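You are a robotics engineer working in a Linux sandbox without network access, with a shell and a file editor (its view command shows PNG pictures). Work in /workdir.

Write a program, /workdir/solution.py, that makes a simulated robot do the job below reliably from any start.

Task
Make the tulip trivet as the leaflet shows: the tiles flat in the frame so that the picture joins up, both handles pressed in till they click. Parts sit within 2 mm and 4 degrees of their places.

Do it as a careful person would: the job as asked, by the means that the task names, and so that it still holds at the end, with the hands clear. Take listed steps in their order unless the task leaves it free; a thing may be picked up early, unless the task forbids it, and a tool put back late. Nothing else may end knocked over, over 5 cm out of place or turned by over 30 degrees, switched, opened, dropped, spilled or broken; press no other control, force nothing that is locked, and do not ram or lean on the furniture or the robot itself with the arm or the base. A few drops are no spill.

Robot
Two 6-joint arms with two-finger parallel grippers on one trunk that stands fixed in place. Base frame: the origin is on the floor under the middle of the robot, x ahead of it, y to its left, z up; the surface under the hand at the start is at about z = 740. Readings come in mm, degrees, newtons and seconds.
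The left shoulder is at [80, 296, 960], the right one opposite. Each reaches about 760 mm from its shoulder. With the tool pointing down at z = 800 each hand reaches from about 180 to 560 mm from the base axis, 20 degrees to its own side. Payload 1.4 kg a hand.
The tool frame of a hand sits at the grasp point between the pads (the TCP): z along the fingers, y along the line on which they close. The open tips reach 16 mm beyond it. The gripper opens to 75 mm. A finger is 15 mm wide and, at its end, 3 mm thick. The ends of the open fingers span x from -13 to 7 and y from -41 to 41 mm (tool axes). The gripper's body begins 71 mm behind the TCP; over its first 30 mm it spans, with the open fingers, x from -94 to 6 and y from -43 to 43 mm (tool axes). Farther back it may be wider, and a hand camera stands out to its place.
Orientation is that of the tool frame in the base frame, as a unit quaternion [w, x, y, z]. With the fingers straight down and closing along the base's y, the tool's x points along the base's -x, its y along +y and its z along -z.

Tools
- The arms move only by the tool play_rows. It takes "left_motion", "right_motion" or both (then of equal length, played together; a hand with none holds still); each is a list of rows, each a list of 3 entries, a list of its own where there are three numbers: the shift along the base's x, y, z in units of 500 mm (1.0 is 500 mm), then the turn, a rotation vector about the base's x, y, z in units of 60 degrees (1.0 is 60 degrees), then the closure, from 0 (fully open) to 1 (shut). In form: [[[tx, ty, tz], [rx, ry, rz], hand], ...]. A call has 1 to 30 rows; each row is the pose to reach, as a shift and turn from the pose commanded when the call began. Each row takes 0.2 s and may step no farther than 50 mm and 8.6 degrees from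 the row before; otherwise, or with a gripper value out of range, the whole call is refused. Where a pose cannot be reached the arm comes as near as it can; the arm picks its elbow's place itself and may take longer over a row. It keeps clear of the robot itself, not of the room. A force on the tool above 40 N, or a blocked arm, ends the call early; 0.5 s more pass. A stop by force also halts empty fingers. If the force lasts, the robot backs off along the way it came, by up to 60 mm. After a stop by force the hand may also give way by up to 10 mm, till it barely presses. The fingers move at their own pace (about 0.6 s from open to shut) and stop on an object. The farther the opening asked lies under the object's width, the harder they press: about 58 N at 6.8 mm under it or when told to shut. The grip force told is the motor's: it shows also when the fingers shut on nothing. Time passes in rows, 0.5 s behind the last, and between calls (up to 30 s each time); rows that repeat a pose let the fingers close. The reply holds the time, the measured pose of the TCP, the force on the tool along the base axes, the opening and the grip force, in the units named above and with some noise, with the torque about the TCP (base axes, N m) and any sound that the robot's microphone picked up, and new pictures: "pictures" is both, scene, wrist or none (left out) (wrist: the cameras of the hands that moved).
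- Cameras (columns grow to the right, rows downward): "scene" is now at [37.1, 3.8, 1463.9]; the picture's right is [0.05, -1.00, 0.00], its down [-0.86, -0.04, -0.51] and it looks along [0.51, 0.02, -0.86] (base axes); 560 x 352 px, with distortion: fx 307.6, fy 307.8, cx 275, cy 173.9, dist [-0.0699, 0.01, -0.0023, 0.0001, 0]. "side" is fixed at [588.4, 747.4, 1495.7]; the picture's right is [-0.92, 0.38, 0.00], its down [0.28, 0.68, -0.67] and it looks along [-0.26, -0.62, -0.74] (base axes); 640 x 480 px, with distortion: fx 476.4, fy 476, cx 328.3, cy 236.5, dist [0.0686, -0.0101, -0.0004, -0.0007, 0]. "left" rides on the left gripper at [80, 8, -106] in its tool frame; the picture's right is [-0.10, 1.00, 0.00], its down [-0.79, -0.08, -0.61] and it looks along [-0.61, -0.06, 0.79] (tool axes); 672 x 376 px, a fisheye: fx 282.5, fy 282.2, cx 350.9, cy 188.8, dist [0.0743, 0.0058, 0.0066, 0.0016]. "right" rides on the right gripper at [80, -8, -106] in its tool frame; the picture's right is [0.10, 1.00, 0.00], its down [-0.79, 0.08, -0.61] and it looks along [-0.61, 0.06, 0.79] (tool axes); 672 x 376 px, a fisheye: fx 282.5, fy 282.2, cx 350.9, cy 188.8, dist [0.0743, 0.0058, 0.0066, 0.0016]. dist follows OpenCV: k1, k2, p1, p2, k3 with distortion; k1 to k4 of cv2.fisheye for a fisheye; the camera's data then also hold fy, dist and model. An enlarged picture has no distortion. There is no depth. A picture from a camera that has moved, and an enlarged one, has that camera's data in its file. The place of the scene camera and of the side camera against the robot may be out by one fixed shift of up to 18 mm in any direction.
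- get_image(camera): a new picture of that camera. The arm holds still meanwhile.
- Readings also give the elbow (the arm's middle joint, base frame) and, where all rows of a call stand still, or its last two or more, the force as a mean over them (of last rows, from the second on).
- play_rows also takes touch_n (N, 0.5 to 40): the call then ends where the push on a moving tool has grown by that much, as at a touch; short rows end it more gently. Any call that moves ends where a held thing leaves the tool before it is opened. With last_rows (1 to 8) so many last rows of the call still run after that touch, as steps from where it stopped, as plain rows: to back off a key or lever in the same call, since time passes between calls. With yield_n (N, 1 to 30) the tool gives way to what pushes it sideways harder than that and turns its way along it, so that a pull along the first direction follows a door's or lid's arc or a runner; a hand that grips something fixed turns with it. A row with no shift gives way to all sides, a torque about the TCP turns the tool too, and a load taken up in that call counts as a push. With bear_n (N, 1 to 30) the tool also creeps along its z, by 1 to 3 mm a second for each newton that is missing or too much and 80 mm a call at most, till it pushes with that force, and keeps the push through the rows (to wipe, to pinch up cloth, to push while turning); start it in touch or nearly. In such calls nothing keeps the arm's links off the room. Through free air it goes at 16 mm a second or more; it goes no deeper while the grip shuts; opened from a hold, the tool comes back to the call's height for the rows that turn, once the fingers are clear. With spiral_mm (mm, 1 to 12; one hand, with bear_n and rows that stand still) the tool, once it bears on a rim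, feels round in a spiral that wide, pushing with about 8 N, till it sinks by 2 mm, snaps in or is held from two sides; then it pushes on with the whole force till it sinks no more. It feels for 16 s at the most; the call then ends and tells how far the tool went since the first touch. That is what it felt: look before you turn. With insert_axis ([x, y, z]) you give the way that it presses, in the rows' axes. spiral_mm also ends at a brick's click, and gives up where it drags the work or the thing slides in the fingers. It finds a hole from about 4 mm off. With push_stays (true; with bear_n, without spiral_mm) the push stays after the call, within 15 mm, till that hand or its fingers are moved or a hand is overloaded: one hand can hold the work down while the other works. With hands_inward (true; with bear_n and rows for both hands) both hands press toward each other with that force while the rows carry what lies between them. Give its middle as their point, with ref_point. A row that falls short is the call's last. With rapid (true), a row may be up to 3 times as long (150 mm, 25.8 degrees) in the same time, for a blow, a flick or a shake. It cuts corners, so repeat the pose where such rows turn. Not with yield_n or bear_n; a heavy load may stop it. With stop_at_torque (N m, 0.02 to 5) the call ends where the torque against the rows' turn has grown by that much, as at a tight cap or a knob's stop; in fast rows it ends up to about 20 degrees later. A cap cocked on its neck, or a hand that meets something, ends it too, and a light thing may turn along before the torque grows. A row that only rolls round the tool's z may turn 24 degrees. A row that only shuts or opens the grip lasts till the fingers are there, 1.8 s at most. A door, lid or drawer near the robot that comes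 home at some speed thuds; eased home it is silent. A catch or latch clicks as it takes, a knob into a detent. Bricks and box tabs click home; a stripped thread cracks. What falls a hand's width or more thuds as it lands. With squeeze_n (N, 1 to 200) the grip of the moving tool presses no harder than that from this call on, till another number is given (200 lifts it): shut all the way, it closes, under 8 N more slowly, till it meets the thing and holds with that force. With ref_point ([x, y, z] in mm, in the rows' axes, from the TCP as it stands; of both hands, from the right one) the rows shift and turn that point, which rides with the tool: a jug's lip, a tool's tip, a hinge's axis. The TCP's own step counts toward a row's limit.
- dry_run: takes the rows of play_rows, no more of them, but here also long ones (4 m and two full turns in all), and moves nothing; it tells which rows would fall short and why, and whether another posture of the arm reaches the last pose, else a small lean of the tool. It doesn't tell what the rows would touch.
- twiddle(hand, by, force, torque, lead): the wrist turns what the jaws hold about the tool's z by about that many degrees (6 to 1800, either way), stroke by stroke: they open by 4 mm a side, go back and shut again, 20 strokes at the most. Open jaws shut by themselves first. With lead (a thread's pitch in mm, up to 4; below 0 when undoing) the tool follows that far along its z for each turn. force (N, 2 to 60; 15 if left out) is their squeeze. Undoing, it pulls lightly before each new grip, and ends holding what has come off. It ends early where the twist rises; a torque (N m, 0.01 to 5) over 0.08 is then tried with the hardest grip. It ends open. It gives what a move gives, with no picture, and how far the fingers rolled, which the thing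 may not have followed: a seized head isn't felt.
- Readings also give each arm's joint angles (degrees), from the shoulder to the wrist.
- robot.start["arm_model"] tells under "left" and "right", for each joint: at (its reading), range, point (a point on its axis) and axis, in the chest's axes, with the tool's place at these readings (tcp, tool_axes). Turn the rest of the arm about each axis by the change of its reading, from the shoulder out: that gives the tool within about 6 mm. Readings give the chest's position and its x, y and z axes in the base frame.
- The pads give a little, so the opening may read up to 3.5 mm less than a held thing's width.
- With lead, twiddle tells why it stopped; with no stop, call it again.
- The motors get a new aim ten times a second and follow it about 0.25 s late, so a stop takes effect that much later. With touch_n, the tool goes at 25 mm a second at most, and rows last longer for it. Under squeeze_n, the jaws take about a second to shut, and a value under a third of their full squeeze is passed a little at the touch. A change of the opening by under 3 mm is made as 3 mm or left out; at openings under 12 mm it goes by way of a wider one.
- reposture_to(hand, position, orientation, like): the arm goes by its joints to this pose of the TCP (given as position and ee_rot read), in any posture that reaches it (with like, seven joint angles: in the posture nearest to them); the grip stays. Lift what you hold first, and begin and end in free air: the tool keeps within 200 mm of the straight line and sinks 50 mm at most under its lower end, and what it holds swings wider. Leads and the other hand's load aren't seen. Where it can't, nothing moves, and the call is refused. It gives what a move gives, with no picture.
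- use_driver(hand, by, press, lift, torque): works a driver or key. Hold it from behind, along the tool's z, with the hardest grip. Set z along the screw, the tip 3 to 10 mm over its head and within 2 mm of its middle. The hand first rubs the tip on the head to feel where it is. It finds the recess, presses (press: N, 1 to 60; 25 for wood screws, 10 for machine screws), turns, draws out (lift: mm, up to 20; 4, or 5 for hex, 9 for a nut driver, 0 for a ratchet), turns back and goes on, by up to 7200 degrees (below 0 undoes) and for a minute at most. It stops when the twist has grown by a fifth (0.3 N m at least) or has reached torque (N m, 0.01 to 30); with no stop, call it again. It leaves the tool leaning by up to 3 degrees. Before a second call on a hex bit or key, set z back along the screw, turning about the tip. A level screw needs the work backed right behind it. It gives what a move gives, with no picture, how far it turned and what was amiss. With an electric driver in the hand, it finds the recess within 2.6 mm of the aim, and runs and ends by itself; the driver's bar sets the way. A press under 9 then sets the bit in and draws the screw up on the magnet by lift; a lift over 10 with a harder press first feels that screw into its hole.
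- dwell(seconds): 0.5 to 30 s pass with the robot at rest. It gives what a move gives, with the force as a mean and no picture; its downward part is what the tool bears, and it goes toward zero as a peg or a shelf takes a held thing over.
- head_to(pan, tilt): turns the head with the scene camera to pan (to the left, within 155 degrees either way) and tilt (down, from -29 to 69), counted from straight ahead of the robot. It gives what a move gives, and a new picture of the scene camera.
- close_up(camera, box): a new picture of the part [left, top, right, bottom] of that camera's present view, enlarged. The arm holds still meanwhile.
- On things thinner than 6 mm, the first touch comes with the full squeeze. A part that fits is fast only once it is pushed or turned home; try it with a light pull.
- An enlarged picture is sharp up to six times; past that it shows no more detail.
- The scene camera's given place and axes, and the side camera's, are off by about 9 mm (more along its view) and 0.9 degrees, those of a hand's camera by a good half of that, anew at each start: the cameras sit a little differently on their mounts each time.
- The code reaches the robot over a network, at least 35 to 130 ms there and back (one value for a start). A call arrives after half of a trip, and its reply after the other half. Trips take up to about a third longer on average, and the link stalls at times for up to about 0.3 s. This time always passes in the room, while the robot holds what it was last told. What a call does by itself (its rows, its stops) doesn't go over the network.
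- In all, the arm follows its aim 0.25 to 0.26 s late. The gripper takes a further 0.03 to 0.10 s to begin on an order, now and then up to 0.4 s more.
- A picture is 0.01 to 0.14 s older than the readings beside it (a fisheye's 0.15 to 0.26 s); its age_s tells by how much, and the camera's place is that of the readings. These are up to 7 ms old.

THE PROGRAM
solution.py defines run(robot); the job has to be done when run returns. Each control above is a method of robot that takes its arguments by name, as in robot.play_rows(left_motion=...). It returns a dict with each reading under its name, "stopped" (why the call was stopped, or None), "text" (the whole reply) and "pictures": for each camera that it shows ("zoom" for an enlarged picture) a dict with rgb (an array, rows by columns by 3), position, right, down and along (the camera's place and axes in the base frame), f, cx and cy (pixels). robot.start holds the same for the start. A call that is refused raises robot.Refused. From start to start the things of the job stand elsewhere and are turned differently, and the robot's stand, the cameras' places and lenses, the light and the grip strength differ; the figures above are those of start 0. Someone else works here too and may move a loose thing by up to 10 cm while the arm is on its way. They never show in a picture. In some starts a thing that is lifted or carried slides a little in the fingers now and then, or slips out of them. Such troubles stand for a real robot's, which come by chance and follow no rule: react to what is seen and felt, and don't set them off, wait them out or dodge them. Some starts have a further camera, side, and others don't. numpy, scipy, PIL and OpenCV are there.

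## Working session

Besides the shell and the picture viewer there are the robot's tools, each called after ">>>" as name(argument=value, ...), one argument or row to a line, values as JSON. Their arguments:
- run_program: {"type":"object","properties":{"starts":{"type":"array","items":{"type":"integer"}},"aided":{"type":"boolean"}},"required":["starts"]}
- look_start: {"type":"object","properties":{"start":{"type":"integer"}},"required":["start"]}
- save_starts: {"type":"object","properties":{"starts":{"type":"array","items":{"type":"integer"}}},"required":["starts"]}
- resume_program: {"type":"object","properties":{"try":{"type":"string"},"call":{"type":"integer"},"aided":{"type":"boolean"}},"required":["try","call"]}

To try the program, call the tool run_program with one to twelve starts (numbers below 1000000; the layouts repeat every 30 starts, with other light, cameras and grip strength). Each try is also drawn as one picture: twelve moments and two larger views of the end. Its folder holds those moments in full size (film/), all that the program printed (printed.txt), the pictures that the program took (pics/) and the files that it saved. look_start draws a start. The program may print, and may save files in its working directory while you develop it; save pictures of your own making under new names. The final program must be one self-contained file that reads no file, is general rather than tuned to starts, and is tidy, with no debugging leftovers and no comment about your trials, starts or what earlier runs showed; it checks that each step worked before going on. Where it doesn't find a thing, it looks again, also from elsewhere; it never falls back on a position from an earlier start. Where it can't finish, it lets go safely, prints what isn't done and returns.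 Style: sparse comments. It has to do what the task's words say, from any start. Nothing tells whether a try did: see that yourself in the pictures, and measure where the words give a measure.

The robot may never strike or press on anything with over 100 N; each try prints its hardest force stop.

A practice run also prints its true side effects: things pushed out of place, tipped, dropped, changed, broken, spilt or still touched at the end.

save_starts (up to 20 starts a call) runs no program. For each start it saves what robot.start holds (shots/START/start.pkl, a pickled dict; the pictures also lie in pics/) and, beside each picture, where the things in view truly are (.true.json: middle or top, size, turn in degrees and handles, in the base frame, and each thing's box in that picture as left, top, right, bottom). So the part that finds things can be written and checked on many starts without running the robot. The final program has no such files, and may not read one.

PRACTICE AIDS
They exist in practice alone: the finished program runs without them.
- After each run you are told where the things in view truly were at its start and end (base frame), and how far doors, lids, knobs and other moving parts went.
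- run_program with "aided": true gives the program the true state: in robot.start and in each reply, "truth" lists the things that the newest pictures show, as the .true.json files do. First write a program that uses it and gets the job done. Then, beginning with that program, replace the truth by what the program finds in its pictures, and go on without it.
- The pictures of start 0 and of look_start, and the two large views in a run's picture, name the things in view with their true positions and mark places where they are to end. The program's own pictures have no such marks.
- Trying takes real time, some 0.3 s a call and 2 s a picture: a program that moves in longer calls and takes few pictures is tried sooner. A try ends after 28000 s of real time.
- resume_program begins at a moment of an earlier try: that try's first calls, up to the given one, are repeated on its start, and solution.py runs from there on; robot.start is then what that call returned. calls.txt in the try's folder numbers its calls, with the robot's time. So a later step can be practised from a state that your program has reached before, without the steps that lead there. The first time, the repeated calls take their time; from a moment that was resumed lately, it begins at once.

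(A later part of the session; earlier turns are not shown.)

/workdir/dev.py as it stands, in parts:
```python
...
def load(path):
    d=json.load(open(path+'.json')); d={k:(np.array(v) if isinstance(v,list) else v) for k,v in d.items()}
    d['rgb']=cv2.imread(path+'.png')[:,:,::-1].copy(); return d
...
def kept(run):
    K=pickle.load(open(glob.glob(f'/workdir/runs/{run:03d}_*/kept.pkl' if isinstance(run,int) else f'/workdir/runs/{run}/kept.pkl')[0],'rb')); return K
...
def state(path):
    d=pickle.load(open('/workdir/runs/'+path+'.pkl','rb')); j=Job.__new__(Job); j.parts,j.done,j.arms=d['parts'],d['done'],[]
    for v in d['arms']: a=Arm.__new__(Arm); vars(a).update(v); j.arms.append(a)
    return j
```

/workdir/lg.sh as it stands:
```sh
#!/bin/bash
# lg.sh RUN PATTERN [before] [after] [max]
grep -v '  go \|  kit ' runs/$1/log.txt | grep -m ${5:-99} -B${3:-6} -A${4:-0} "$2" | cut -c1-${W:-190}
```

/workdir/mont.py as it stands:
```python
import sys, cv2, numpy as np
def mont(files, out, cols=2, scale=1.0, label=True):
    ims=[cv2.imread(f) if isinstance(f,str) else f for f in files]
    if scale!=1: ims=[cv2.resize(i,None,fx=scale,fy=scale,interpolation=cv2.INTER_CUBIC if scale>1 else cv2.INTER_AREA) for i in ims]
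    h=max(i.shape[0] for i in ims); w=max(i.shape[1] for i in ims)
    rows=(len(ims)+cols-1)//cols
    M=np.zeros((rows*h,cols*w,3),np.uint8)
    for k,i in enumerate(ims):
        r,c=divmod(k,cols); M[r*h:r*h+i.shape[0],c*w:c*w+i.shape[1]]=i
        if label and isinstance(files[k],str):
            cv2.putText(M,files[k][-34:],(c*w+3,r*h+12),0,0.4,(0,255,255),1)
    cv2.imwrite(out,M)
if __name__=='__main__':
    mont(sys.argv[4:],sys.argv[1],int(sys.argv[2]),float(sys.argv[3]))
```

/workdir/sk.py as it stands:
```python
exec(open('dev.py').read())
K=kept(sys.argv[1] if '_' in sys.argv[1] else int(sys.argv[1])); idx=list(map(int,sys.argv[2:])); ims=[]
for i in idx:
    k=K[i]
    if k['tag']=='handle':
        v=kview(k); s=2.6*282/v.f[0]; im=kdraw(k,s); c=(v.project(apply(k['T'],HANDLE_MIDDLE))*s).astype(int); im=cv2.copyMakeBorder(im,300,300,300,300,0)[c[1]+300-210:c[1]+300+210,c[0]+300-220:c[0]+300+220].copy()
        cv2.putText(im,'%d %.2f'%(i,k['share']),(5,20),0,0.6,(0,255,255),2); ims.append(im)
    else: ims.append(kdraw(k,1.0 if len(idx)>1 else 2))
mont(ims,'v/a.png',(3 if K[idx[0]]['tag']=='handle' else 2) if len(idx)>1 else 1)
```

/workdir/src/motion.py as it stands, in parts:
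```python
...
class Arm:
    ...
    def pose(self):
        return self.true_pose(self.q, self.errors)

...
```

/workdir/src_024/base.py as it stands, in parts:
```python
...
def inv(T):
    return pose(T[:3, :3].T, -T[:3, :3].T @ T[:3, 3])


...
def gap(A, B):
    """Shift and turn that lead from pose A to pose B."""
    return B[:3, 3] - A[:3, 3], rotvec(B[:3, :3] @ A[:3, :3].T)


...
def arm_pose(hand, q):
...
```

>>> run_program(
  starts=[10,12,13,14],
  aided=true,
)

```text
start 10: the program ran to its end; ended at 1108 s after 450 calls; force stops 0; side effects: none; picture: runs/025_start10/film.png
truly, at the start (base frame, mm): yellow tulip tile middle [619.0, -298.0, 758.0], turned -169.0 degrees; red tulip tile middle [425.0, 234.0, 757.0], turned 15.0 degrees; purple tulip tile middle [424.0, 406.0, 756.0], turned 154.0 degrees; two-leaf tile middle [432.0, -182.0, 758.0], turned -27.0 degrees; stem tile middle [624.0, -162.0, 758.0], turned -151.0 degrees; one-leaf tile middle [566.0, 217.0, 758.0], turned 21.0 degrees; brass handle middle [548.0, 359.0, 759.0], turned 54.0 degrees; brass handle middle [512.0, -331.0, 755.0], turned -154.0 degrees; trivet frame middle [528.0, 30.0, 760.0], turned -90.0 degrees; kit board middle [528.0, 30.0, 752.0], turned -90.0 degrees
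truly, at the end (base frame, mm): yellow tulip tile middle [557.0, 88.0, 767.0], turned -90.0 degrees; red tulip tile middle [557.0, 30.0, 767.0], turned -90.0 degrees; purple tulip tile middle [558.0, -27.0, 767.0], turned -90.0 degrees; two-leaf tile middle [499.0, 88.0, 767.0], turned -90.0 degrees; stem tile middle [499.0, 30.0, 767.0], turned -90.0 degrees; one-leaf tile middle [500.0, -27.0, 767.0], turned -90.0 degrees; brass handle middle [528.0, -81.0, 779.0], turned 89.0 degrees; brass handle middle [528.0, 141.0, 779.0], turned -90.0 degrees
DRAG red tulip [-0.00 -35.0 0.00] [-12.8 -27.6 -3.7] [4.7 4.9 -12.5] False
Offset red tulip [-3.5 0.13 1.50 0.00 0.00 0.00]
SEAT red tulip left 0 [-0.70 0.65 -0.51] -> [-2.64 -0.17 2.68] [-0.02 5.7 1.53] False
Room for red tulip [26.4 -0.17 21.7]
DRAG red tulip [4.6 0.29 -0.00] [2.72 -0.12 -1.87] [0.03 -5.9 -1.54] True
DRAG yellow tulip [-35.0 0.00 0.00] [-24.4 -1.38 1.20] [0.15 0.07 0.57] False
Offset yellow tulip [-0.46 -2.46 1.50 0.00 0.00 6.0]
Offset purple tulip [-0.87 -1.22 1.50 0.00 0.00 3.0]
SEAT purple tulip right 0 [-0.01 -0.12 -0.02] -> [-1.90 -0.29 2.41] [-0.34 5.8 2.04] False
Room for purple tulip [27.1 -58.3 21.4]
DRAG purple tulip [3.9 0.58 -0.00] [1.05 -0.16 0.02] [0.22 -0.15 -0.49] False
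Offset stem [4.6 -1.93 1.50 0.00 0.00 6.0]
SEAT stem right 0 [0.21 -0.35 -0.76] -> [0.91 -3.6 2.97] [-5.8 -0.03 2.49] False
Room for stem [-28.1 -3.6 22.0]
DRAG stem [-1.40 5.6 -0.00] [0.03 0.32 0.71] [0.07 -0.20 -0.15] False
  228 stopped in row 16 (left hand): the held thing left the tool; the commanded pose is now the None
Setback: the stem slipped out
Offset two-leaf [2.47 0.38 1.50 0.00 0.00 6.0]
Offset one-leaf [-2.29 0.99 1.50 0.00 0.00 0.00]
Setback: something holds the left hand up
Room for one-leaf [-32.2 -58.0 24.1]
DRAG one-leaf [5.2 0.06 -0.00] [2.18 0.25 -2.07] [-0.56 -5.6 1.24] True
PRESS first handle right 18 [2.60 0.80 17.7] snap [1.00 -0.18 -0.44]
PRESS second handle left 30 [4.4 -1.00 27.2] snap [2.70 0.17 -1.07]
The trivet is made.
End: calls 450 real 1072 cpu 76

start 12: the program ran to its end; ended at 890 s after 387 calls; force stops 0; side effects: none; picture: runs/025_start12/film.png
truly, at the start (base frame, mm): yellow tulip tile middle [480.0, -403.0, 754.0], turned 158.0 degrees; red tulip tile middle [434.0, 232.0, 758.0], turned -123.0 degrees; purple tulip tile middle [479.0, 363.0, 755.0], turned 58.0 degrees; two-leaf tile middle [379.0, -257.0, 758.0], turned 78.0 degrees; stem tile middle [523.0, -230.0, 758.0], turned 180.0 degrees; one-leaf tile middle [543.0, 171.0, 758.0], turned -162.0 degrees; brass handle middle [589.0, 339.0, 753.0], turned 36.0 degrees; brass handle middle [580.0, -393.0, 749.0], turned -27.0 degrees
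truly, at the end (base frame, mm): yellow tulip tile middle [508.0, 39.0, 767.0], turned -90.0 degrees; red tulip tile middle [507.0, -20.0, 767.0], turned -90.0 degrees; purple tulip tile middle [507.0, -78.0, 767.0], turned -90.0 degrees; two-leaf tile middle [449.0, 38.0, 767.0], turned -90.0 degrees; stem tile middle [449.0, -19.0, 767.0], turned -90.0 degrees; one-leaf tile middle [449.0, -78.0, 767.0], turned -91.0 degrees; brass handle middle [478.0, -131.0, 779.0], turned 90.0 degrees; brass handle middle [478.0, 91.0, 779.0], turned -90.0 degrees
DRAG red tulip [35.0 0.00 0.00] [40.8 -6.0 0.86] [0.42 0.14 0.31] False
Offset red tulip [1.44 -0.44 1.50 0.00 0.00 0.00]
DRAG yellow tulip [13.9 8.0 0.00] [13.0 2.49 0.99] [1.11 0.01 0.37] False
Offset yellow tulip [-1.50 -0.07 1.50 0.00 0.00 -3.0]
Offset purple tulip [-2.81 -2.08 1.50 0.00 0.00 0.00]
SEAT purple tulip right 0 [0.22 0.64 0.36] -> [-1.14 -0.29 2.18] [-0.31 5.6 1.08] False
Room for purple tulip [27.9 -58.3 21.2]
DRAG purple tulip [3.1 0.78 -0.00] [1.91 0.46 -2.28] [-0.26 -5.7 -1.49] True
Setback: the stem is not where it was
Offset stem [-3.9 -3.1 1.50 0.00 0.00 0.00]
SEAT stem right 0 [-0.54 0.06 0.18] -> [-4.4 -4.2 5.7] [-0.13 0.15 0.02] False
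Room for stem [-33.4 -4.2 24.7]
DRAG stem [5.9 5.6 -0.00] [5.0 4.3 -4.6] [0.22 -0.08 -0.20] True
Offset two-leaf [-2.39 -0.74 1.50 0.00 0.00 0.00]
SEAT two-leaf left 0 [-0.13 -0.32 -0.13] -> [-2.28 -0.46 2.50] [0.07 5.8 0.26] False
Room for two-leaf [-31.3 57.5 21.5]
DRAG two-leaf [4.2 0.85 -0.00] [2.25 -0.32 -1.48] [0.40 -5.4 -0.19] True
Offset one-leaf [-0.57 -5.0 1.50 0.00 0.00 0.00]
SEAT one-leaf left 0 [0.09 -0.51 2.48] -> [0.31 -4.7 2.39] [-6.0 0.20 0.35] False
Room for one-leaf [-28.7 -62.7 21.4]
DRAG one-leaf [-0.44 6.7 -0.00] [0.15 0.26 0.30] [0.08 -0.20 0.05] False
PRESS first handle right 30 [1.10 0.40 28.0] snap [0.83 -2.60 -4.2]
PRESS second handle left 22 [1.00 -1.20 20.1] snap [1.41 -0.45 -1.73]
The trivet is made.
End: calls 387 real 907 cpu 63

start 13: the program ran to its end; ended at 540 s after 215 calls; force stops 13, the hardest at 40 N; side effects: none; picture: runs/025_start13/film.png
truly, at the start (base frame, mm): yellow tulip tile middle [565.0, -269.0, 758.0], turned -49.0 degrees; red tulip tile middle [447.0, 264.0, 758.0], turned 149.0 degrees; purple tulip tile middle [617.0, 358.0, 758.0], turned 55.0 degrees; two-leaf tile middle [433.0, -196.0, 758.0], turned -122.0 degrees; stem tile middle [579.0, -149.0, 758.0], turned 90.0 degrees; one-leaf tile middle [573.0, 235.0, 758.0], turned 0.0 degrees; brass handle middle [534.0, 410.0, 753.0], turned 97.0 degrees; brass handle middle [460.0, -342.0, 754.0], turned -71.0 degrees; trivet frame middle [528.0, 30.0, 760.0], turned -90.0 degrees; kit board middle [528.0, 30.0, 752.0], turned -90.0 degrees
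truly, at the end (base frame, mm): yellow tulip tile middle [557.0, 86.0, 769.0], turned -90.0 degrees; red tulip tile middle [557.0, 28.0, 771.0], turned -91.0 degrees; purple tulip tile middle [556.0, -30.0, 773.0], turned -91.0 degrees; two-leaf tile middle [433.0, -196.0, 758.0], turned -122.0 degrees; stem tile middle [579.0, -149.0, 758.0], turned 90.0 degrees; one-leaf tile middle [573.0, 235.0, 758.0], turned 0.0 degrees; brass handle middle [534.0, 410.0, 753.0], turned 98.0 degrees; brass handle middle [460.0, -343.0, 753.0], turned -70.0 degrees; leaflet middle [799.0, -80.0, 873.0], turned -79.0 degrees; trivet frame middle [528.0, 28.0, 764.0], turned -91.0 degrees; kit board middle [528.0, 30.0, 752.0], turned -90.0 degrees
l passed its limit at 40 N (the reading None
Setback: stopped in row 6 (right hand): the force on the tool passed its limit at 40 N (the readings are from after the stop); the commanded pose is now the measured one
  201 stopped in row 4 (right hand): the force on the tool passed its limit at 40 N (the reading None
Setback: stopped in row 4 (right hand): the force on the tool passed its limit at 40 N (the readings are from after the stop); the commanded pose is now the measured one
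  203 stopped in row 6 (right hand): the force on the tool passed its limit at 40 N (the reading None
Setback: stopped in row 6 (right hand): the force on the tool passed its limit at 40 N (the readings are from after the stop); the commanded pose is now the measured one
  205 stopped in row 5 (right hand): the force on the tool passed its limit at 40 N (the reading None
Setback: stopped in row 5 (right hand): the force on the tool passed its limit at 40 N (the readings are from after the stop); the commanded pose is now the measured one
  207 stopped in row 7 (right hand): the force on the tool passed its limit at 40 N (the reading None
Setback: stopped in row 7 (right hand): the force on the tool passed its limit at 40 N (the readings are from after the stop); the commanded pose is now the measured one
  209 stopped in row 5 (right hand): the force on the tool passed its limit at 40 N (the reading None
Setback: stopped in row 5 (right hand): the force on the tool passed its limit at 40 N (the readings are from after the stop); the commanded pose is now the measured one
  211 stopped in row 5 (right hand): the force on the tool passed its limit at 40 N (the reading None
Setback: stopped in row 5 (right hand): the force on the tool passed its limit at 40 N (the readings are from after the stop); the commanded pose is now the measured one
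  213 stopped in row 5 (right hand): the force on the tool passed its limit at 40 N (the reading None
Setback: stopped in row 5 (right hand): the force on the tool passed its limit at 40 N (the readings are from after the stop); the commanded pose is now the measured one
  215 stopped in row 5 (right hand): the force on the tool passed its limit at 40 N (the reading None
Setback: stopped in row 5 (right hand): the force on the tool passed its limit at 40 N (the readings are from after the stop); the commanded pose is now the measured one
Not done: purple tulip, stem, two-leaf, one-leaf, first handle, second handle
End: calls 215 real 483 cpu 38

start 14: the program ran to its end; ended at 876 s after 369 calls; force stops 0; side effects: none; picture: runs/025_start14/film.png
truly, at the start (base frame, mm): yellow tulip tile middle [594.0, -428.0, 754.0], turned 60.0 degrees; red tulip tile middle [369.0, 132.0, 755.0], turned 176.0 degrees; purple tulip tile middle [385.0, 239.0, 758.0], turned -45.0 degrees; two-leaf tile middle [390.0, -364.0, 758.0], turned -178.0 degrees; stem tile middle [523.0, -330.0, 758.0], turned 180.0 degrees; one-leaf tile middle [523.0, 85.0, 758.0], turned 0.0 degrees; brass handle middle [559.0, 187.0, 758.0], turned 86.0 degrees; brass handle middle [419.0, -459.0, 759.0], turned 87.0 degrees; trivet frame middle [478.0, -120.0, 760.0], turned -90.0 degrees; kit board middle [478.0, -120.0, 752.0], turned -90.0 degrees
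truly, at the end (base frame, mm): yellow tulip tile middle [507.0, -61.0, 767.0], turned -90.0 degrees; red tulip tile middle [508.0, -120.0, 767.0], turned -90.0 degrees; purple tulip tile middle [507.0, -179.0, 767.0], turned -90.0 degrees; two-leaf tile middle [449.0, -62.0, 767.0], turned -90.0 degrees; stem tile middle [449.0, -120.0, 767.0], turned -90.0 degrees; one-leaf tile middle [449.0, -178.0, 767.0], turned -90.0 degrees; brass handle middle [478.0, -231.0, 779.0], turned 90.0 degrees; brass handle middle [478.0, -9.0, 779.0], turned -90.0 degrees
DRAG red tulip [-0.00 -35.0 0.00] [-6.2 -23.3 -1.37] [-1.01 3.1 3.6] False
Offset red tulip [-4.8 1.37 1.50 0.00 0.00 3.0]
SEAT red tulip right 1 [-0.28 -0.38 0.05] -> [-2.76 -0.08 2.76] [-0.48 5.2 1.72] False
Room for red tulip [26.2 -0.08 21.8]
DRAG red tulip [4.8 0.15 -0.00] [3.5 -0.49 -1.52] [-0.14 -5.6 -1.93] True
DRAG yellow tulip [-6.0 10.4 0.00] [-0.46 0.75 1.29] [0.05 -0.15 -0.04] False
Offset yellow tulip [-1.37 -0.62 1.50 0.00 0.00 -3.0]
Offset purple tulip [2.06 1.42 1.50 0.00 0.00 3.0]
SEAT purple tulip right 0 [-0.20 -0.12 0.44] -> [0.92 0.50 3.0] [0.15 -5.8 2.34] False
Room for purple tulip [29.9 -57.5 22.0]
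DRAG purple tulip [-2.68 -1.45 -0.00] [-0.09 -0.11 0.67] [0.05 -0.17 0.01] False
Offset stem [-2.12 2.78 1.50 0.00 0.00 6.0]
SEAT stem right 0 [0.38 -0.13 -1.34] -> [-1.19 1.53 2.67] [5.6 1.79 5.5] False
Room for stem [-30.2 1.53 21.7]
DRAG stem [2.42 -3.1 -0.00] [-0.03 -0.55 0.61] [-0.17 -0.20 -0.22] False
Offset two-leaf [-0.01 1.50 1.50 0.00 0.00 6.0]
Offset one-leaf [1.41 -0.52 1.50 0.00 0.00 -3.0]
PRESS first handle left 18 [0.80 -0.10 17.4] snap [-2.03 0.00 -0.63]
PRESS second handle right 30 [-0.90 0.60 27.9] snap [0.22 -0.21 -5.2]
The trivet is made.
End: calls 369 real 896 cpu 65
```

```bash
cd /workdir && awk '$1>=150 && $1<=199' runs/025_start13/log.txt | cut -c1-210 | tail -52
```

```text
162  86   at hover [-1.00 -0.33 0.92] [-0.15 -1.07 0.10] [31.0 71.0 33.5 53.1 -9.2 -23.8]
164  86   go right False [-1.41 -0.92 1.11] [-0.22 0.28 -0.02] [-0.01 -0.61 -1.32 0.22 -0.12 -0.03] False
165  86   kit right 0.72 [-11.6 -6.6 -10.9] [-0.65 1.27 0.24] [0.12 0.07 0.07 0.03 0.05 0.05]
165  88   spot purple tulip 0.95 [3.1 0.69 3.0] [-0.11 -5.6 0.23]
165  88 SEAT purple tulip right 1 [-1.00 -0.33 0.92] -> [3.1 0.69 3.0] [-0.11 -5.6 0.23] False
165  88 Room for purple tulip [32.1 -57.3 22.0]
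165  88 plan purple tulip right 1.73 22.00 lean 33.55 [0.00 0.00 5.0] False
166  88   go right True [3.2 1.55 11.4] [0.69 -1.01 -0.17] [-0.01 -0.61 -1.32 0.22 -0.12 -0.03] False
167  88   go right True [2.19 1.17 7.2] [0.47 -0.64 0.11] [0.01 -0.33 -0.95 0.06 -0.10 0.02] False
168  88   kit right 0.97 [5.7 2.10 0.52] [-0.07 -0.86 -0.13] [0.16 0.14 0.10 0.05 0.07 0.07]
168  90   spot purple tulip 0.96 [-0.83 -0.28 -1.09] [-0.05 0.06 -0.09]
168  90 plan purple tulip right 1.33 22.00 lean 33.50 [0.00 0.00 5.0] False
169  90   go right True [0.92 1.17 3.4] [0.31 -0.36 -0.24] [0.03 -0.16 -0.73 0.01 -0.14 -0.03] False
173  90   go right False [1.57 1.14 -0.15] [0.36 -0.14 0.08] [0.00 -0.06 -0.67 -0.01 -0.10 0.09] False
174  90   kit right 0.88 [-1.03 -0.69 -2.75] [-0.15 0.22 0.05] [0.30 0.07 0.08 0.03 0.08 0.06]
174  92   spot purple tulip 0.96 [4.2 -0.44 4.2] [-0.12 0.05 -0.32]
174  92 DRAG purple tulip [-5.1 -1.12 -0.00] [0.58 0.05 0.34] [0.02 0.11 -0.02] False
174  92 plan purple tulip right 4.76 67.00 lean 30.29 [0.00 0.00 1.99] False
175  92   go right True [-0.38 -0.97 0.11] [-0.32 -0.09 0.26] [0.00 -0.06 -0.67 -0.01 -0.10 0.09] False
176  92   kit right 0.93 [3.0 2.27 1.76] [0.15 -0.89 -0.09] [0.14 0.09 0.11 0.03 0.08 0.03]
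176  94   spot purple tulip 0.98 [-0.71 -0.28 0.04] [0.10 -0.22 0.19]
176  94 plan purple tulip right 3.77 67.00 lean 30.42 [0.00 0.00 1.99] False
177  94   go right True [2.01 0.46 2.24] [0.24 -0.47 0.00] [0.00 -0.04 -0.68 -0.11 -0.01 -0.06] False
178  94   kit right 0.89 [-1.76 -1.31 2.06] [0.12 -0.40 0.15] [0.10 0.09 0.11 0.03 0.08 0.04]
178  96   spot purple tulip 0.95 [0.52 0.29 -0.29] [-0.15 0.18 0.09]
178  96   at grip [0.07 -0.88 4.1] [0.51 -0.81 0.03]
179  96   go right True [-0.95 -0.20 -0.70] [-0.34 -0.06 -0.13] [0.02 0.01 -0.64 -0.01 -0.03 -0.08] False
180  96   kit right 0.86 [-0.16 0.06 0.22] [0.01 -0.19 0.10] [0.10 0.08 0.10 0.03 0.07 0.04]
180  98   spot purple tulip 0.95 [-0.14 -0.59 0.22] [0.02 -0.02 0.11]
180  98   at grip [-0.89 0.46 -0.84] [-0.35 -0.13 -0.17]
181  98   gripped 56.70 20.80
182  98   go right True [-2.05 -1.84 1.09] [0.43 1.17 -0.54] [-0.03 0.09 -0.83 0.09 0.14 -0.01] False
183  98   kit right 0.66 [0.51 1.64 -5.0] [1.98 -1.26 0.36] [0.15 0.10 0.14 0.05 0.12 0.07]
183 100   spot purple tulip 0.92 [-3.9 0.66 -5.0] [-2.55 -0.56 -0.30]
184 100   go right True [-4.2 -1.19 -3.5] [-0.14 1.66 0.00] [0.10 0.05 -0.67 -0.28 -0.19 0.16] False
185 100   go right True [0.24 -0.88 -4.6] [-0.64 -0.01 0.26] [0.16 -0.22 -0.52 -0.67 -0.49 0.17] False
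186 100   go right True [0.12 -0.73 -3.4] [-0.62 0.16 0.04] [0.14 -0.34 -0.68 -0.47 -0.33 0.01] False
187 100   go right True [0.56 0.35 -0.61] [-0.65 -0.02 0.23] [0.12 -0.52 -0.67 -0.39 -0.19 -0.04] False
188 100   kit right 0.65 [-0.91 -0.83 -0.51] [0.54 -0.25 -0.02] [0.19 0.17 0.22 0.05 0.17 0.08]
188 102   spot purple tulip 0.91 [-0.03 0.03 0.19] [-2.04 0.10 0.10]
188 102   at hover [-0.13 -0.34 -1.07] [-2.27 0.02 0.30] [24.8 70.3 34.8 57.1 28.8 67.6]
190 102   reply play_rows stopped in row 8 (right hand): the force on the tool passed its limit at 40 N (the readings are from after the stop); the commanded pose is now the measured one
190 102 setback: stopped in row 8 (right hand): the force on the tool passed its limit at 40 N (the readings are from after the stop); the commanded pose is now the measured one
192 102   go right False [4.7 1.16 18.6] [1.27 -3.6 -0.19] [0.06 -0.79 -0.20 -0.60 -0.04 -0.13] True
193 102   reply play_rows stopped in row 1 (right hand): the force on the tool passed its limit at 40 N (the readings are from after the stop); the commanded pose is now the measured one
193 102 setback: stopped in row 1 (right hand): the force on the tool passed its limit at 40 N (the readings are from after the stop); the commanded pose is now the measured one
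195 102   reply play_rows stopped in row 6 (right hand): the force on the tool passed its limit at 40 N (the readings are from after the stop); the commanded pose is now the measured one
195 102 setback: stopped in row 6 (right hand): the force on the tool passed its limit at 40 N (the readings are from after the stop); the commanded pose is now the measured one
197 102   reply play_rows stopped in row 5 (right hand): the force on the tool passed its limit at 40 N (the readings are from after the stop); the commanded pose is now the measured one
197 102 setback: stopped in row 5 (right hand): the force on the tool passed its limit at 40 N (the readings are from after the stop); the commanded pose is now the measured one
199 102   reply play_rows stopped in row 6 (right hand): the force on the tool passed its limit at 40 N (the readings are from after the stop); the commanded pose is now the measured one
199 102 setback: stopped in row 6 (right hand): the force on the tool passed its limit at 40 N (the readings are from after the stop); the commanded pose is now the measured one
```

View /workdir/runs/025_start13/film.png

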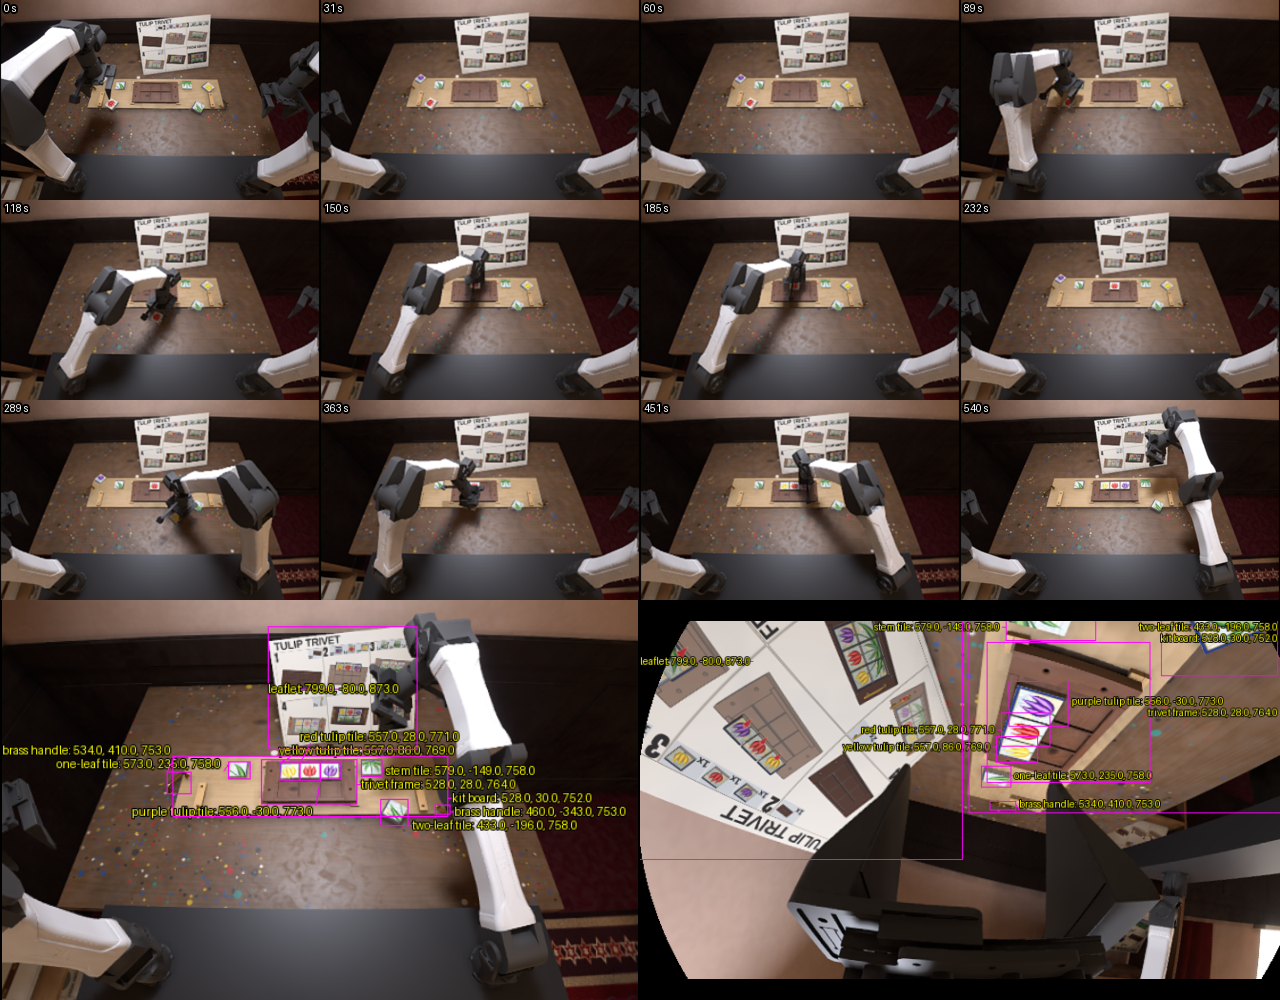

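```bash
cd /workdir && sed -n 186,200p runs/025_start13/calls.txt | cut -c1-260; cat > /tmp/q.py <<'E'
exec(open('dev.py').read())
for f in sorted(glob.glob('runs/025_start13/state*.pkl')):
    j=state(f[5:-4]); a=j.arms[1]; print(f[-7:-4],a.q,a.force,a.pose[:3,3],a.opening)
print(a.errors)
K=kept('025_start13')
for i,k in enumerate(K):
    if k['tag']=='kit' and i>76: print(i,k['arm']['q'],k['share'],gap(k['arm']['pose'],inv(k['K'])@k['arm']['pose']))
E
python3 /tmp/q.py; python3 sk.py 025_start13 84 86 96 98
```

```text
186 500.6 s play_rows
187 504.2 s play_rows
188 504.2 s get_image
189 505.9 s play_rows
190 508.4 s play_rows
191 509.6 s play_rows
192 511.9 s play_rows
193 512.6 s play_rows
194 513.7 s play_rows
195 515.4 s play_rows
196 516.4 s play_rows
197 517.7 s play_rows
198 518.7 s play_rows
199 520.3 s play_rows
200 521.2 s play_rows
190 [24.47 72.64 27.28 68.58 28.63 67.71] [-4.9 -2.4 -1.9] [  8.54 -78.69  52.81] 61.0
193 [22.12 66.54 29.77 70.74 28.94 70.34] [8.5 3.2 0.1] [ 14.39 -99.42  95.73] 69.9
195 [20.26 65.1  26.15 71.76 29.37 72.12] [-2.8 -1.7 -1.9] [  30.52 -110.54  125.38] 75.0
197 [19.88 64.26 28.53 69.69 29.33 72.54] [-1.7  0.  -1.4] [  34.67 -113.02  122.5 ] 75.0
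199 [18.58 63.68 28.24 69.46 29.63 73.42] [-3.3 -2.  -2.6] [  42.14 -122.53  129.61] 75.0
201 [18.34 65.42 28.5  70.38 29.75 73.64] [ 7.8  1.4 -1.2] [  37.25 -126.26  112.32] 75.0
203 [16.54 60.91 27.65 70.01 30.28 75.12] [6.6 0.8 1.1] [  50.96 -138.29  158.23] 75.0
205 [15.97 61.27 28.26 70.58 30.6  75.87] [-9.5 -2.9 -4.1] [  49.33 -143.55  151.83] 75.0
207 [14.   58.96 27.69 69.75 31.14 77.76] [ 3.4 -0.3 -2. ] [  61.66 -158.19  177.34] 75.0
209 [12.95 57.92 27.91 70.58 31.4  78.58] [-4.  -1.1 -3.5] [  61.38 -167.82  185.36] 75.0
211 [12.67 57.73 29.86 70.54 31.33 79.01] [ 0.9 -0.9 -1. ] [  58.28 -171.49  177.23] 75.0
213 [11.43 57.65 26.91 71.86 31.88 80.17] [ 2.6 -0.9 -1.8] [  63.66 -180.72  192.33] 75.0
[ -0.05  -0.85  -4.1   10.28  -0.71  -5.61  24.06 -20.47 -26.14   2.1   -1.35   0.9    0.12   0.17   0.52  -3.1    1.61  -1.05   0.13]
78 [ 47.33  39.36 103.1   11.98   5.2   17.27] 0.8735631526201622 (array([-0.56, -1.19, -0.23]), array([-0.1 ,  0.19,  0.2 ]))
80 [ 31.08  67.88  39.61  49.8   -9.61 -23.52] 0.9306392508622965 (array([-1.73, -1.77, -0.03]), array([-0.06, -0.37, -0.24]))
82 [ 31.1   68.92  37.99  50.34  -9.54 -23.66] 0.8761210078081209 (array([-0.98, -0.28, -0.9 ]), array([-0.1 ,  0.07,  0.01]))
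84 [ 31.    70.98  33.5   53.15  -9.22 -23.78] 0.9049676355481405 (array([-2.09, -0.9 , -0.3 ]), array([-0.05, -0.01,  0.01]))
86 [ 31.05  71.4   25.45  60.94  -9.54 -23.79] 0.7238402704991034 (array([-11.63,  -6.61, -10.9 ]), array([-0.65,  1.27,  0.24]))
88 [ 33.49  49.46  68.06  26.26 -17.21 -22.95] 0.9696509516112539 (array([5.72, 2.1 , 0.52]), array([-0.07, -0.86, -0.13]))
90 [ 33.54  48.79  72.91  22.9  -16.84 -23.15] 0.8774730557421498 (array([-1.03, -0.69, -2.75]), array([-0.15,  0.22,  0.05]))
92 [26.18 56.07 55.98 43.04 24.87 67.24] 0.9273568967354493 (array([3.01, 2.27, 1.76]), array([ 0.15, -0.89, -0.09]))
94 [25.8  58.32 61.12 35.54 25.47 67.47] 0.8919844193892046 (array([-1.76, -1.31,  2.06]), array([ 0.12, -0.4 ,  0.15]))
96 [26.07 59.61 59.44 36.85 24.92 67.18] 0.8554264133141146 (array([-0.16,  0.06,  0.22]), array([ 0.01, -0.19,  0.1 ]))
98 [25.12 65.92 44.   51.6  28.41 66.34] 0.6601055051192124 (array([ 0.51,  1.64, -4.96]), array([ 1.98, -1.26,  0.36]))
100 [24.77 70.26 34.83 57.13 28.78 67.58] 0.653624059210371 (array([-0.91, -0.83, -0.51]), array([ 0.54, -0.25, -0.02]))
```

View /workdir/v/a.png

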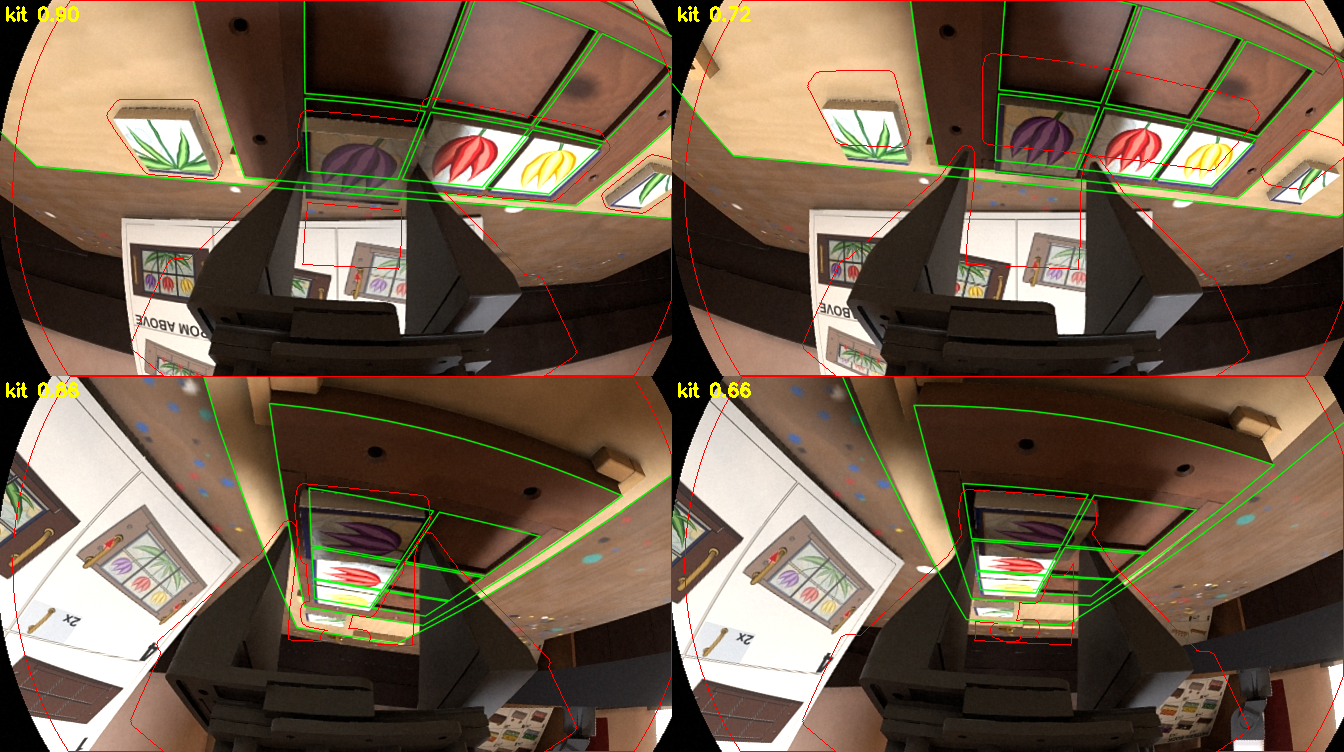

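```bash
cd /workdir && grep -h '  gripped' runs/02[345]_*/log.txt | awk '$4>20{printf "%.1f\n",$4}' | sort -n | uniq -c | tr '\n' ';'; echo; grep -B14 -A3 'something holds' runs/025_start10/log.txt | cut -c1-170; ./lg.sh 025_start12 'not where' 8 3 1; python3 - <<'E'
exec(open('dev.py').read())
K=kept('025_start13'); print(K[84]['arm']['errors'])
E
grep -h '  go ' runs/025_start1[024]/log.txt | python3 -c "
import sys,re,numpy as np
r={'True':[],'False':[]}
for l in sys.stdin:
    v=re.findall(r'\[([^\]]*)\]',l); r[l.split()[4]].append([np.linalg.norm([float(x) for x in v[k].split()]) for k in (0,1)])
for k,v in r.items(): print(k,len(v),np.percentile(v,[50,90,99,100],axis=0).T.round(1))"
```

```text
      1 52.9;     19 53.0;     23 53.1;     20 53.2;     52 53.3;     41 53.4;     18 53.5;      1 53.6;      1 53.9;      1 56.7;
291 156   spot one-leaf 0.93 [-1.02 -0.32 -0.05] [-0.14 -0.23 0.33]
292 156   go left True [0.14 -0.38 2.44] [-0.05 -0.29 -0.03] [0.05 -0.63 -0.41 -0.50 -0.45 -0.34] False
293 156   go left True [0.22 -0.09 -2.31] [0.01 -0.07 -0.23] [0.07 -0.45 -0.54 -0.43 -0.51 -0.35] False
294 156   go left True [2.14 -1.23 3.8] [-0.29 -0.49 0.18] [0.08 -0.52 -0.61 -0.29 -0.51 -0.26] False
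295 156   go left True [-0.95 0.31 -0.23] [0.09 0.17 -0.27] [0.08 -0.44 -0.45 -0.29 -0.55 -0.32] False
296 156   go left True [-0.46 -0.17 0.21] [0.04 -0.04 0.01] [0.09 -0.43 -0.47 -0.37 -0.52 -0.23] False
297 156   kit left 0.93 [-1.10 -0.07 0.25] [-0.12 -0.45 -0.04] [0.18 0.29 0.11 0.06 0.11 0.06]
297 158   spot one-leaf 0.93 [0.01 -0.04 -0.03] [-0.01 -0.01 0.01]
297 158   at hover [-1.02 -0.25 0.51] [-0.04 -0.22 0.03] [-36.0 65.1 45.2 54.3 -16.4 -51.8]
298 158   go left True [-0.46 0.10 -1.32] [0.03 0.19 -0.04] [0.11 -0.38 -0.57 -0.32 -0.55 -0.25] False
299 158   kit left 0.92 [-0.45 0.06 0.03] [0.03 -0.12 -0.04] [0.17 0.29 0.10 0.06 0.11 0.05]
299 160   spot one-leaf 0.93 [0.01 0.07 0.05] [0.01 -0.01 -0.03]
299 160   at hover [-0.73 0.24 -1.21] [0.07 0.17 -0.08] [-35.8 66.0 43.9 55.1 -16.6 -52.0]
301 160   go left False [6.6 -5.1 20.1] [-1.66 -2.02 0.13] [0.11 -0.45 -0.54 -0.34 -0.52 -0.24] False
301 160 setback: something holds the left hand up
303 160   go left False [4.4 -1.97 6.2] [-0.70 -0.69 -0.18] [0.11 -0.45 -0.54 -0.34 -0.52 -0.24] True
308 160   base [-0.13 -0.72 0.00] [0.00 0.00 0.05]
308 160 survey {'one-le': ([-32.0, -58.0, 24.0], 4), 'first ': ([30.0, 343.0, 3.0], 96), 'second': ([-2.0, -370.0, 4.0], 82)}
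117  62   spot purple tulip 0.95 [-0.31 -0.16 -0.11] [0.27 0.15 0.13]
117  62 plan purple tulip right 0.64 22.00 lean 8.24 [0.00 0.00 3.8] False
123  64   spot purple tulip 0.96 [-4.0 -0.55 0.32] [-0.59 -4.7 -1.33]
123  64 DRAG purple tulip [3.1 0.78 -0.00] [1.91 0.46 -2.28] [-0.26 -5.7 -1.49] True
123  64 plan stem right 1.29 67.00 lean 20.15 [0.00 0.00 -2.64] False
125  66   spot stem 0.97 [-45.9 21.4 1.38] [-0.12 0.28 -0.93]
125  66 plan stem right 0.71 67.00 lean 19.87 [0.00 0.00 -2.64] False
127  68   spot stem 0.15 [14.0 4.3 -9.5] [1.05 27.3 2.74]
127  68 setback: the stem is not where it was
134  68   base [-0.02 0.01 0.00] [0.00 0.00 -0.01]
134  68 survey {'two-le': ([-99.0, -237.0, 9.0], 1), 'stem': ([-30.0, -175.0, 9.0], 0), 'one-le': ([66.0, 191.0, 10.0], 0), 'first ': ([106.0, 344.0, 3.0], 78), 'second': ([93.0, -363.0, 20.
134  68 plan stem right 1.80 67.00 lean 20.30 [0.00 0.00 -2.64] False
[ -0.3    0.34  -0.14   5.45  -0.78  -5.54  26.11 -16.75  -1.3    0.64   0.19   1.15  -0.32  -1.35  -1.26  -0.47  -0.08  -0.28  -0.16]
True 346 [[1.6 4.1 7.8 9.3]
 [0.3 0.7 1.3 1.6]]
False 90 [[ 3.1  5.8 23.2 35. ]
 [ 0.4  1.1  1.7  2.6]]
```

```bash
cd /workdir && ls runs/025_start13/pics | sed -n '100,130p' | tr '\n' ' '; cat > /tmp/q.py <<'E'
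exec(open('dev.py').read())
import os
st=pickle.load(open('shots/0/start.pkl','rb')); print([ (j['at'],j['range']) for j in st['arm_model']['right']['joints']] if 'joints' in st['arm_model']['right'] else st['arm_model']['right'])
K=kept('025_start13'); fs=sorted(glob.glob('runs/025_start13/pics/*_right.json'))
for i in (80,82,84,86,88):
    k=K[i]; 
    for f in fs:
        im=cv2.imread(f[:-5]+'.png')
        if im is not None and im.shape[:2]==(376,672) and np.abs(im[::8,::8,::-1].astype(int)-cv2.imdecode(k['png'],1)[::8,::8]).mean()<0.5:
            d=json.load(open(f)); R=np.array([d['right'],d['down'],d['along']]).T; C=pose(R,d['position'])
            print(i,f[-16:],d.get('age_s'),(inv(arm_pose('right',k['arm']['q']))@C)[:3,3])
E
python3 /tmp/q.py
```

```text
173_left.png 182_right.json 182_right.png 184_right.json 184_right.png 190_right.json 190_right.png 196_right.json 196_right.png 199_right.json 199_right.png 202_right.json 202_right.png 205_right.json 205_right.png 212_right.json 212_right.png 214_right.json 214_right.png 216_right.json 216_right.png 219_right.json 219_right.png 222_right.json 222_right.png 228_right.json 228_right.png {'at': [-21.03, 6.66, 0.0, 100.6, 73.49, 90.44, -20.55], 'range': [[-148.0, 173.0], [-88.0, 118.0], [0.0, 0.0], [2.0, 175.0], [-88.0, 88.0], [2.0, 178.0], [-118.0, 118.0]], 'point': [[60.0, -300.0, -40.9], [78.7, -307.2, 0.0], [78.7, -307.2, 0.0], [107.2, -318.1, 262.2], [342.2, -408.5, 246.8], [378.2, -422.3, 172.3], [340.8, -408.2, 137.5]], 'axis': [[0.0, 0.0, 1.0], [0.3588, 0.9334, 0.0], [0.0, 0.0, 0.0], [0.3588, 0.9334, 0.0], [0.3588, 0.9334, 0.0], [-0.9333, 0.3588, 0.013], [-0.0149, -0.0025, -0.9999]], 'slides': [False, False, False, False, False, False, False], 'tcp': [294.9, -408.2, 7.2], 'tool_axes': [[-0.9999, 0.0082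, 0.0149], [0.0082, 1.0, -0.0026], [-0.0149, -0.0025, -0.9999]]}
80 s/190_right.json 0.21 [  79.66   -7.7  -105.65]
82 s/196_right.json 0.191 [  79.6    -7.54 -105.44]
84 s/199_right.json 0.209 [  79.41   -7.8  -105.44]
86 s/202_right.json 0.198 [  80.16   -8.27 -105.25]
88 s/205_right.json 0.191 [  79.66   -7.79 -105.67]
```

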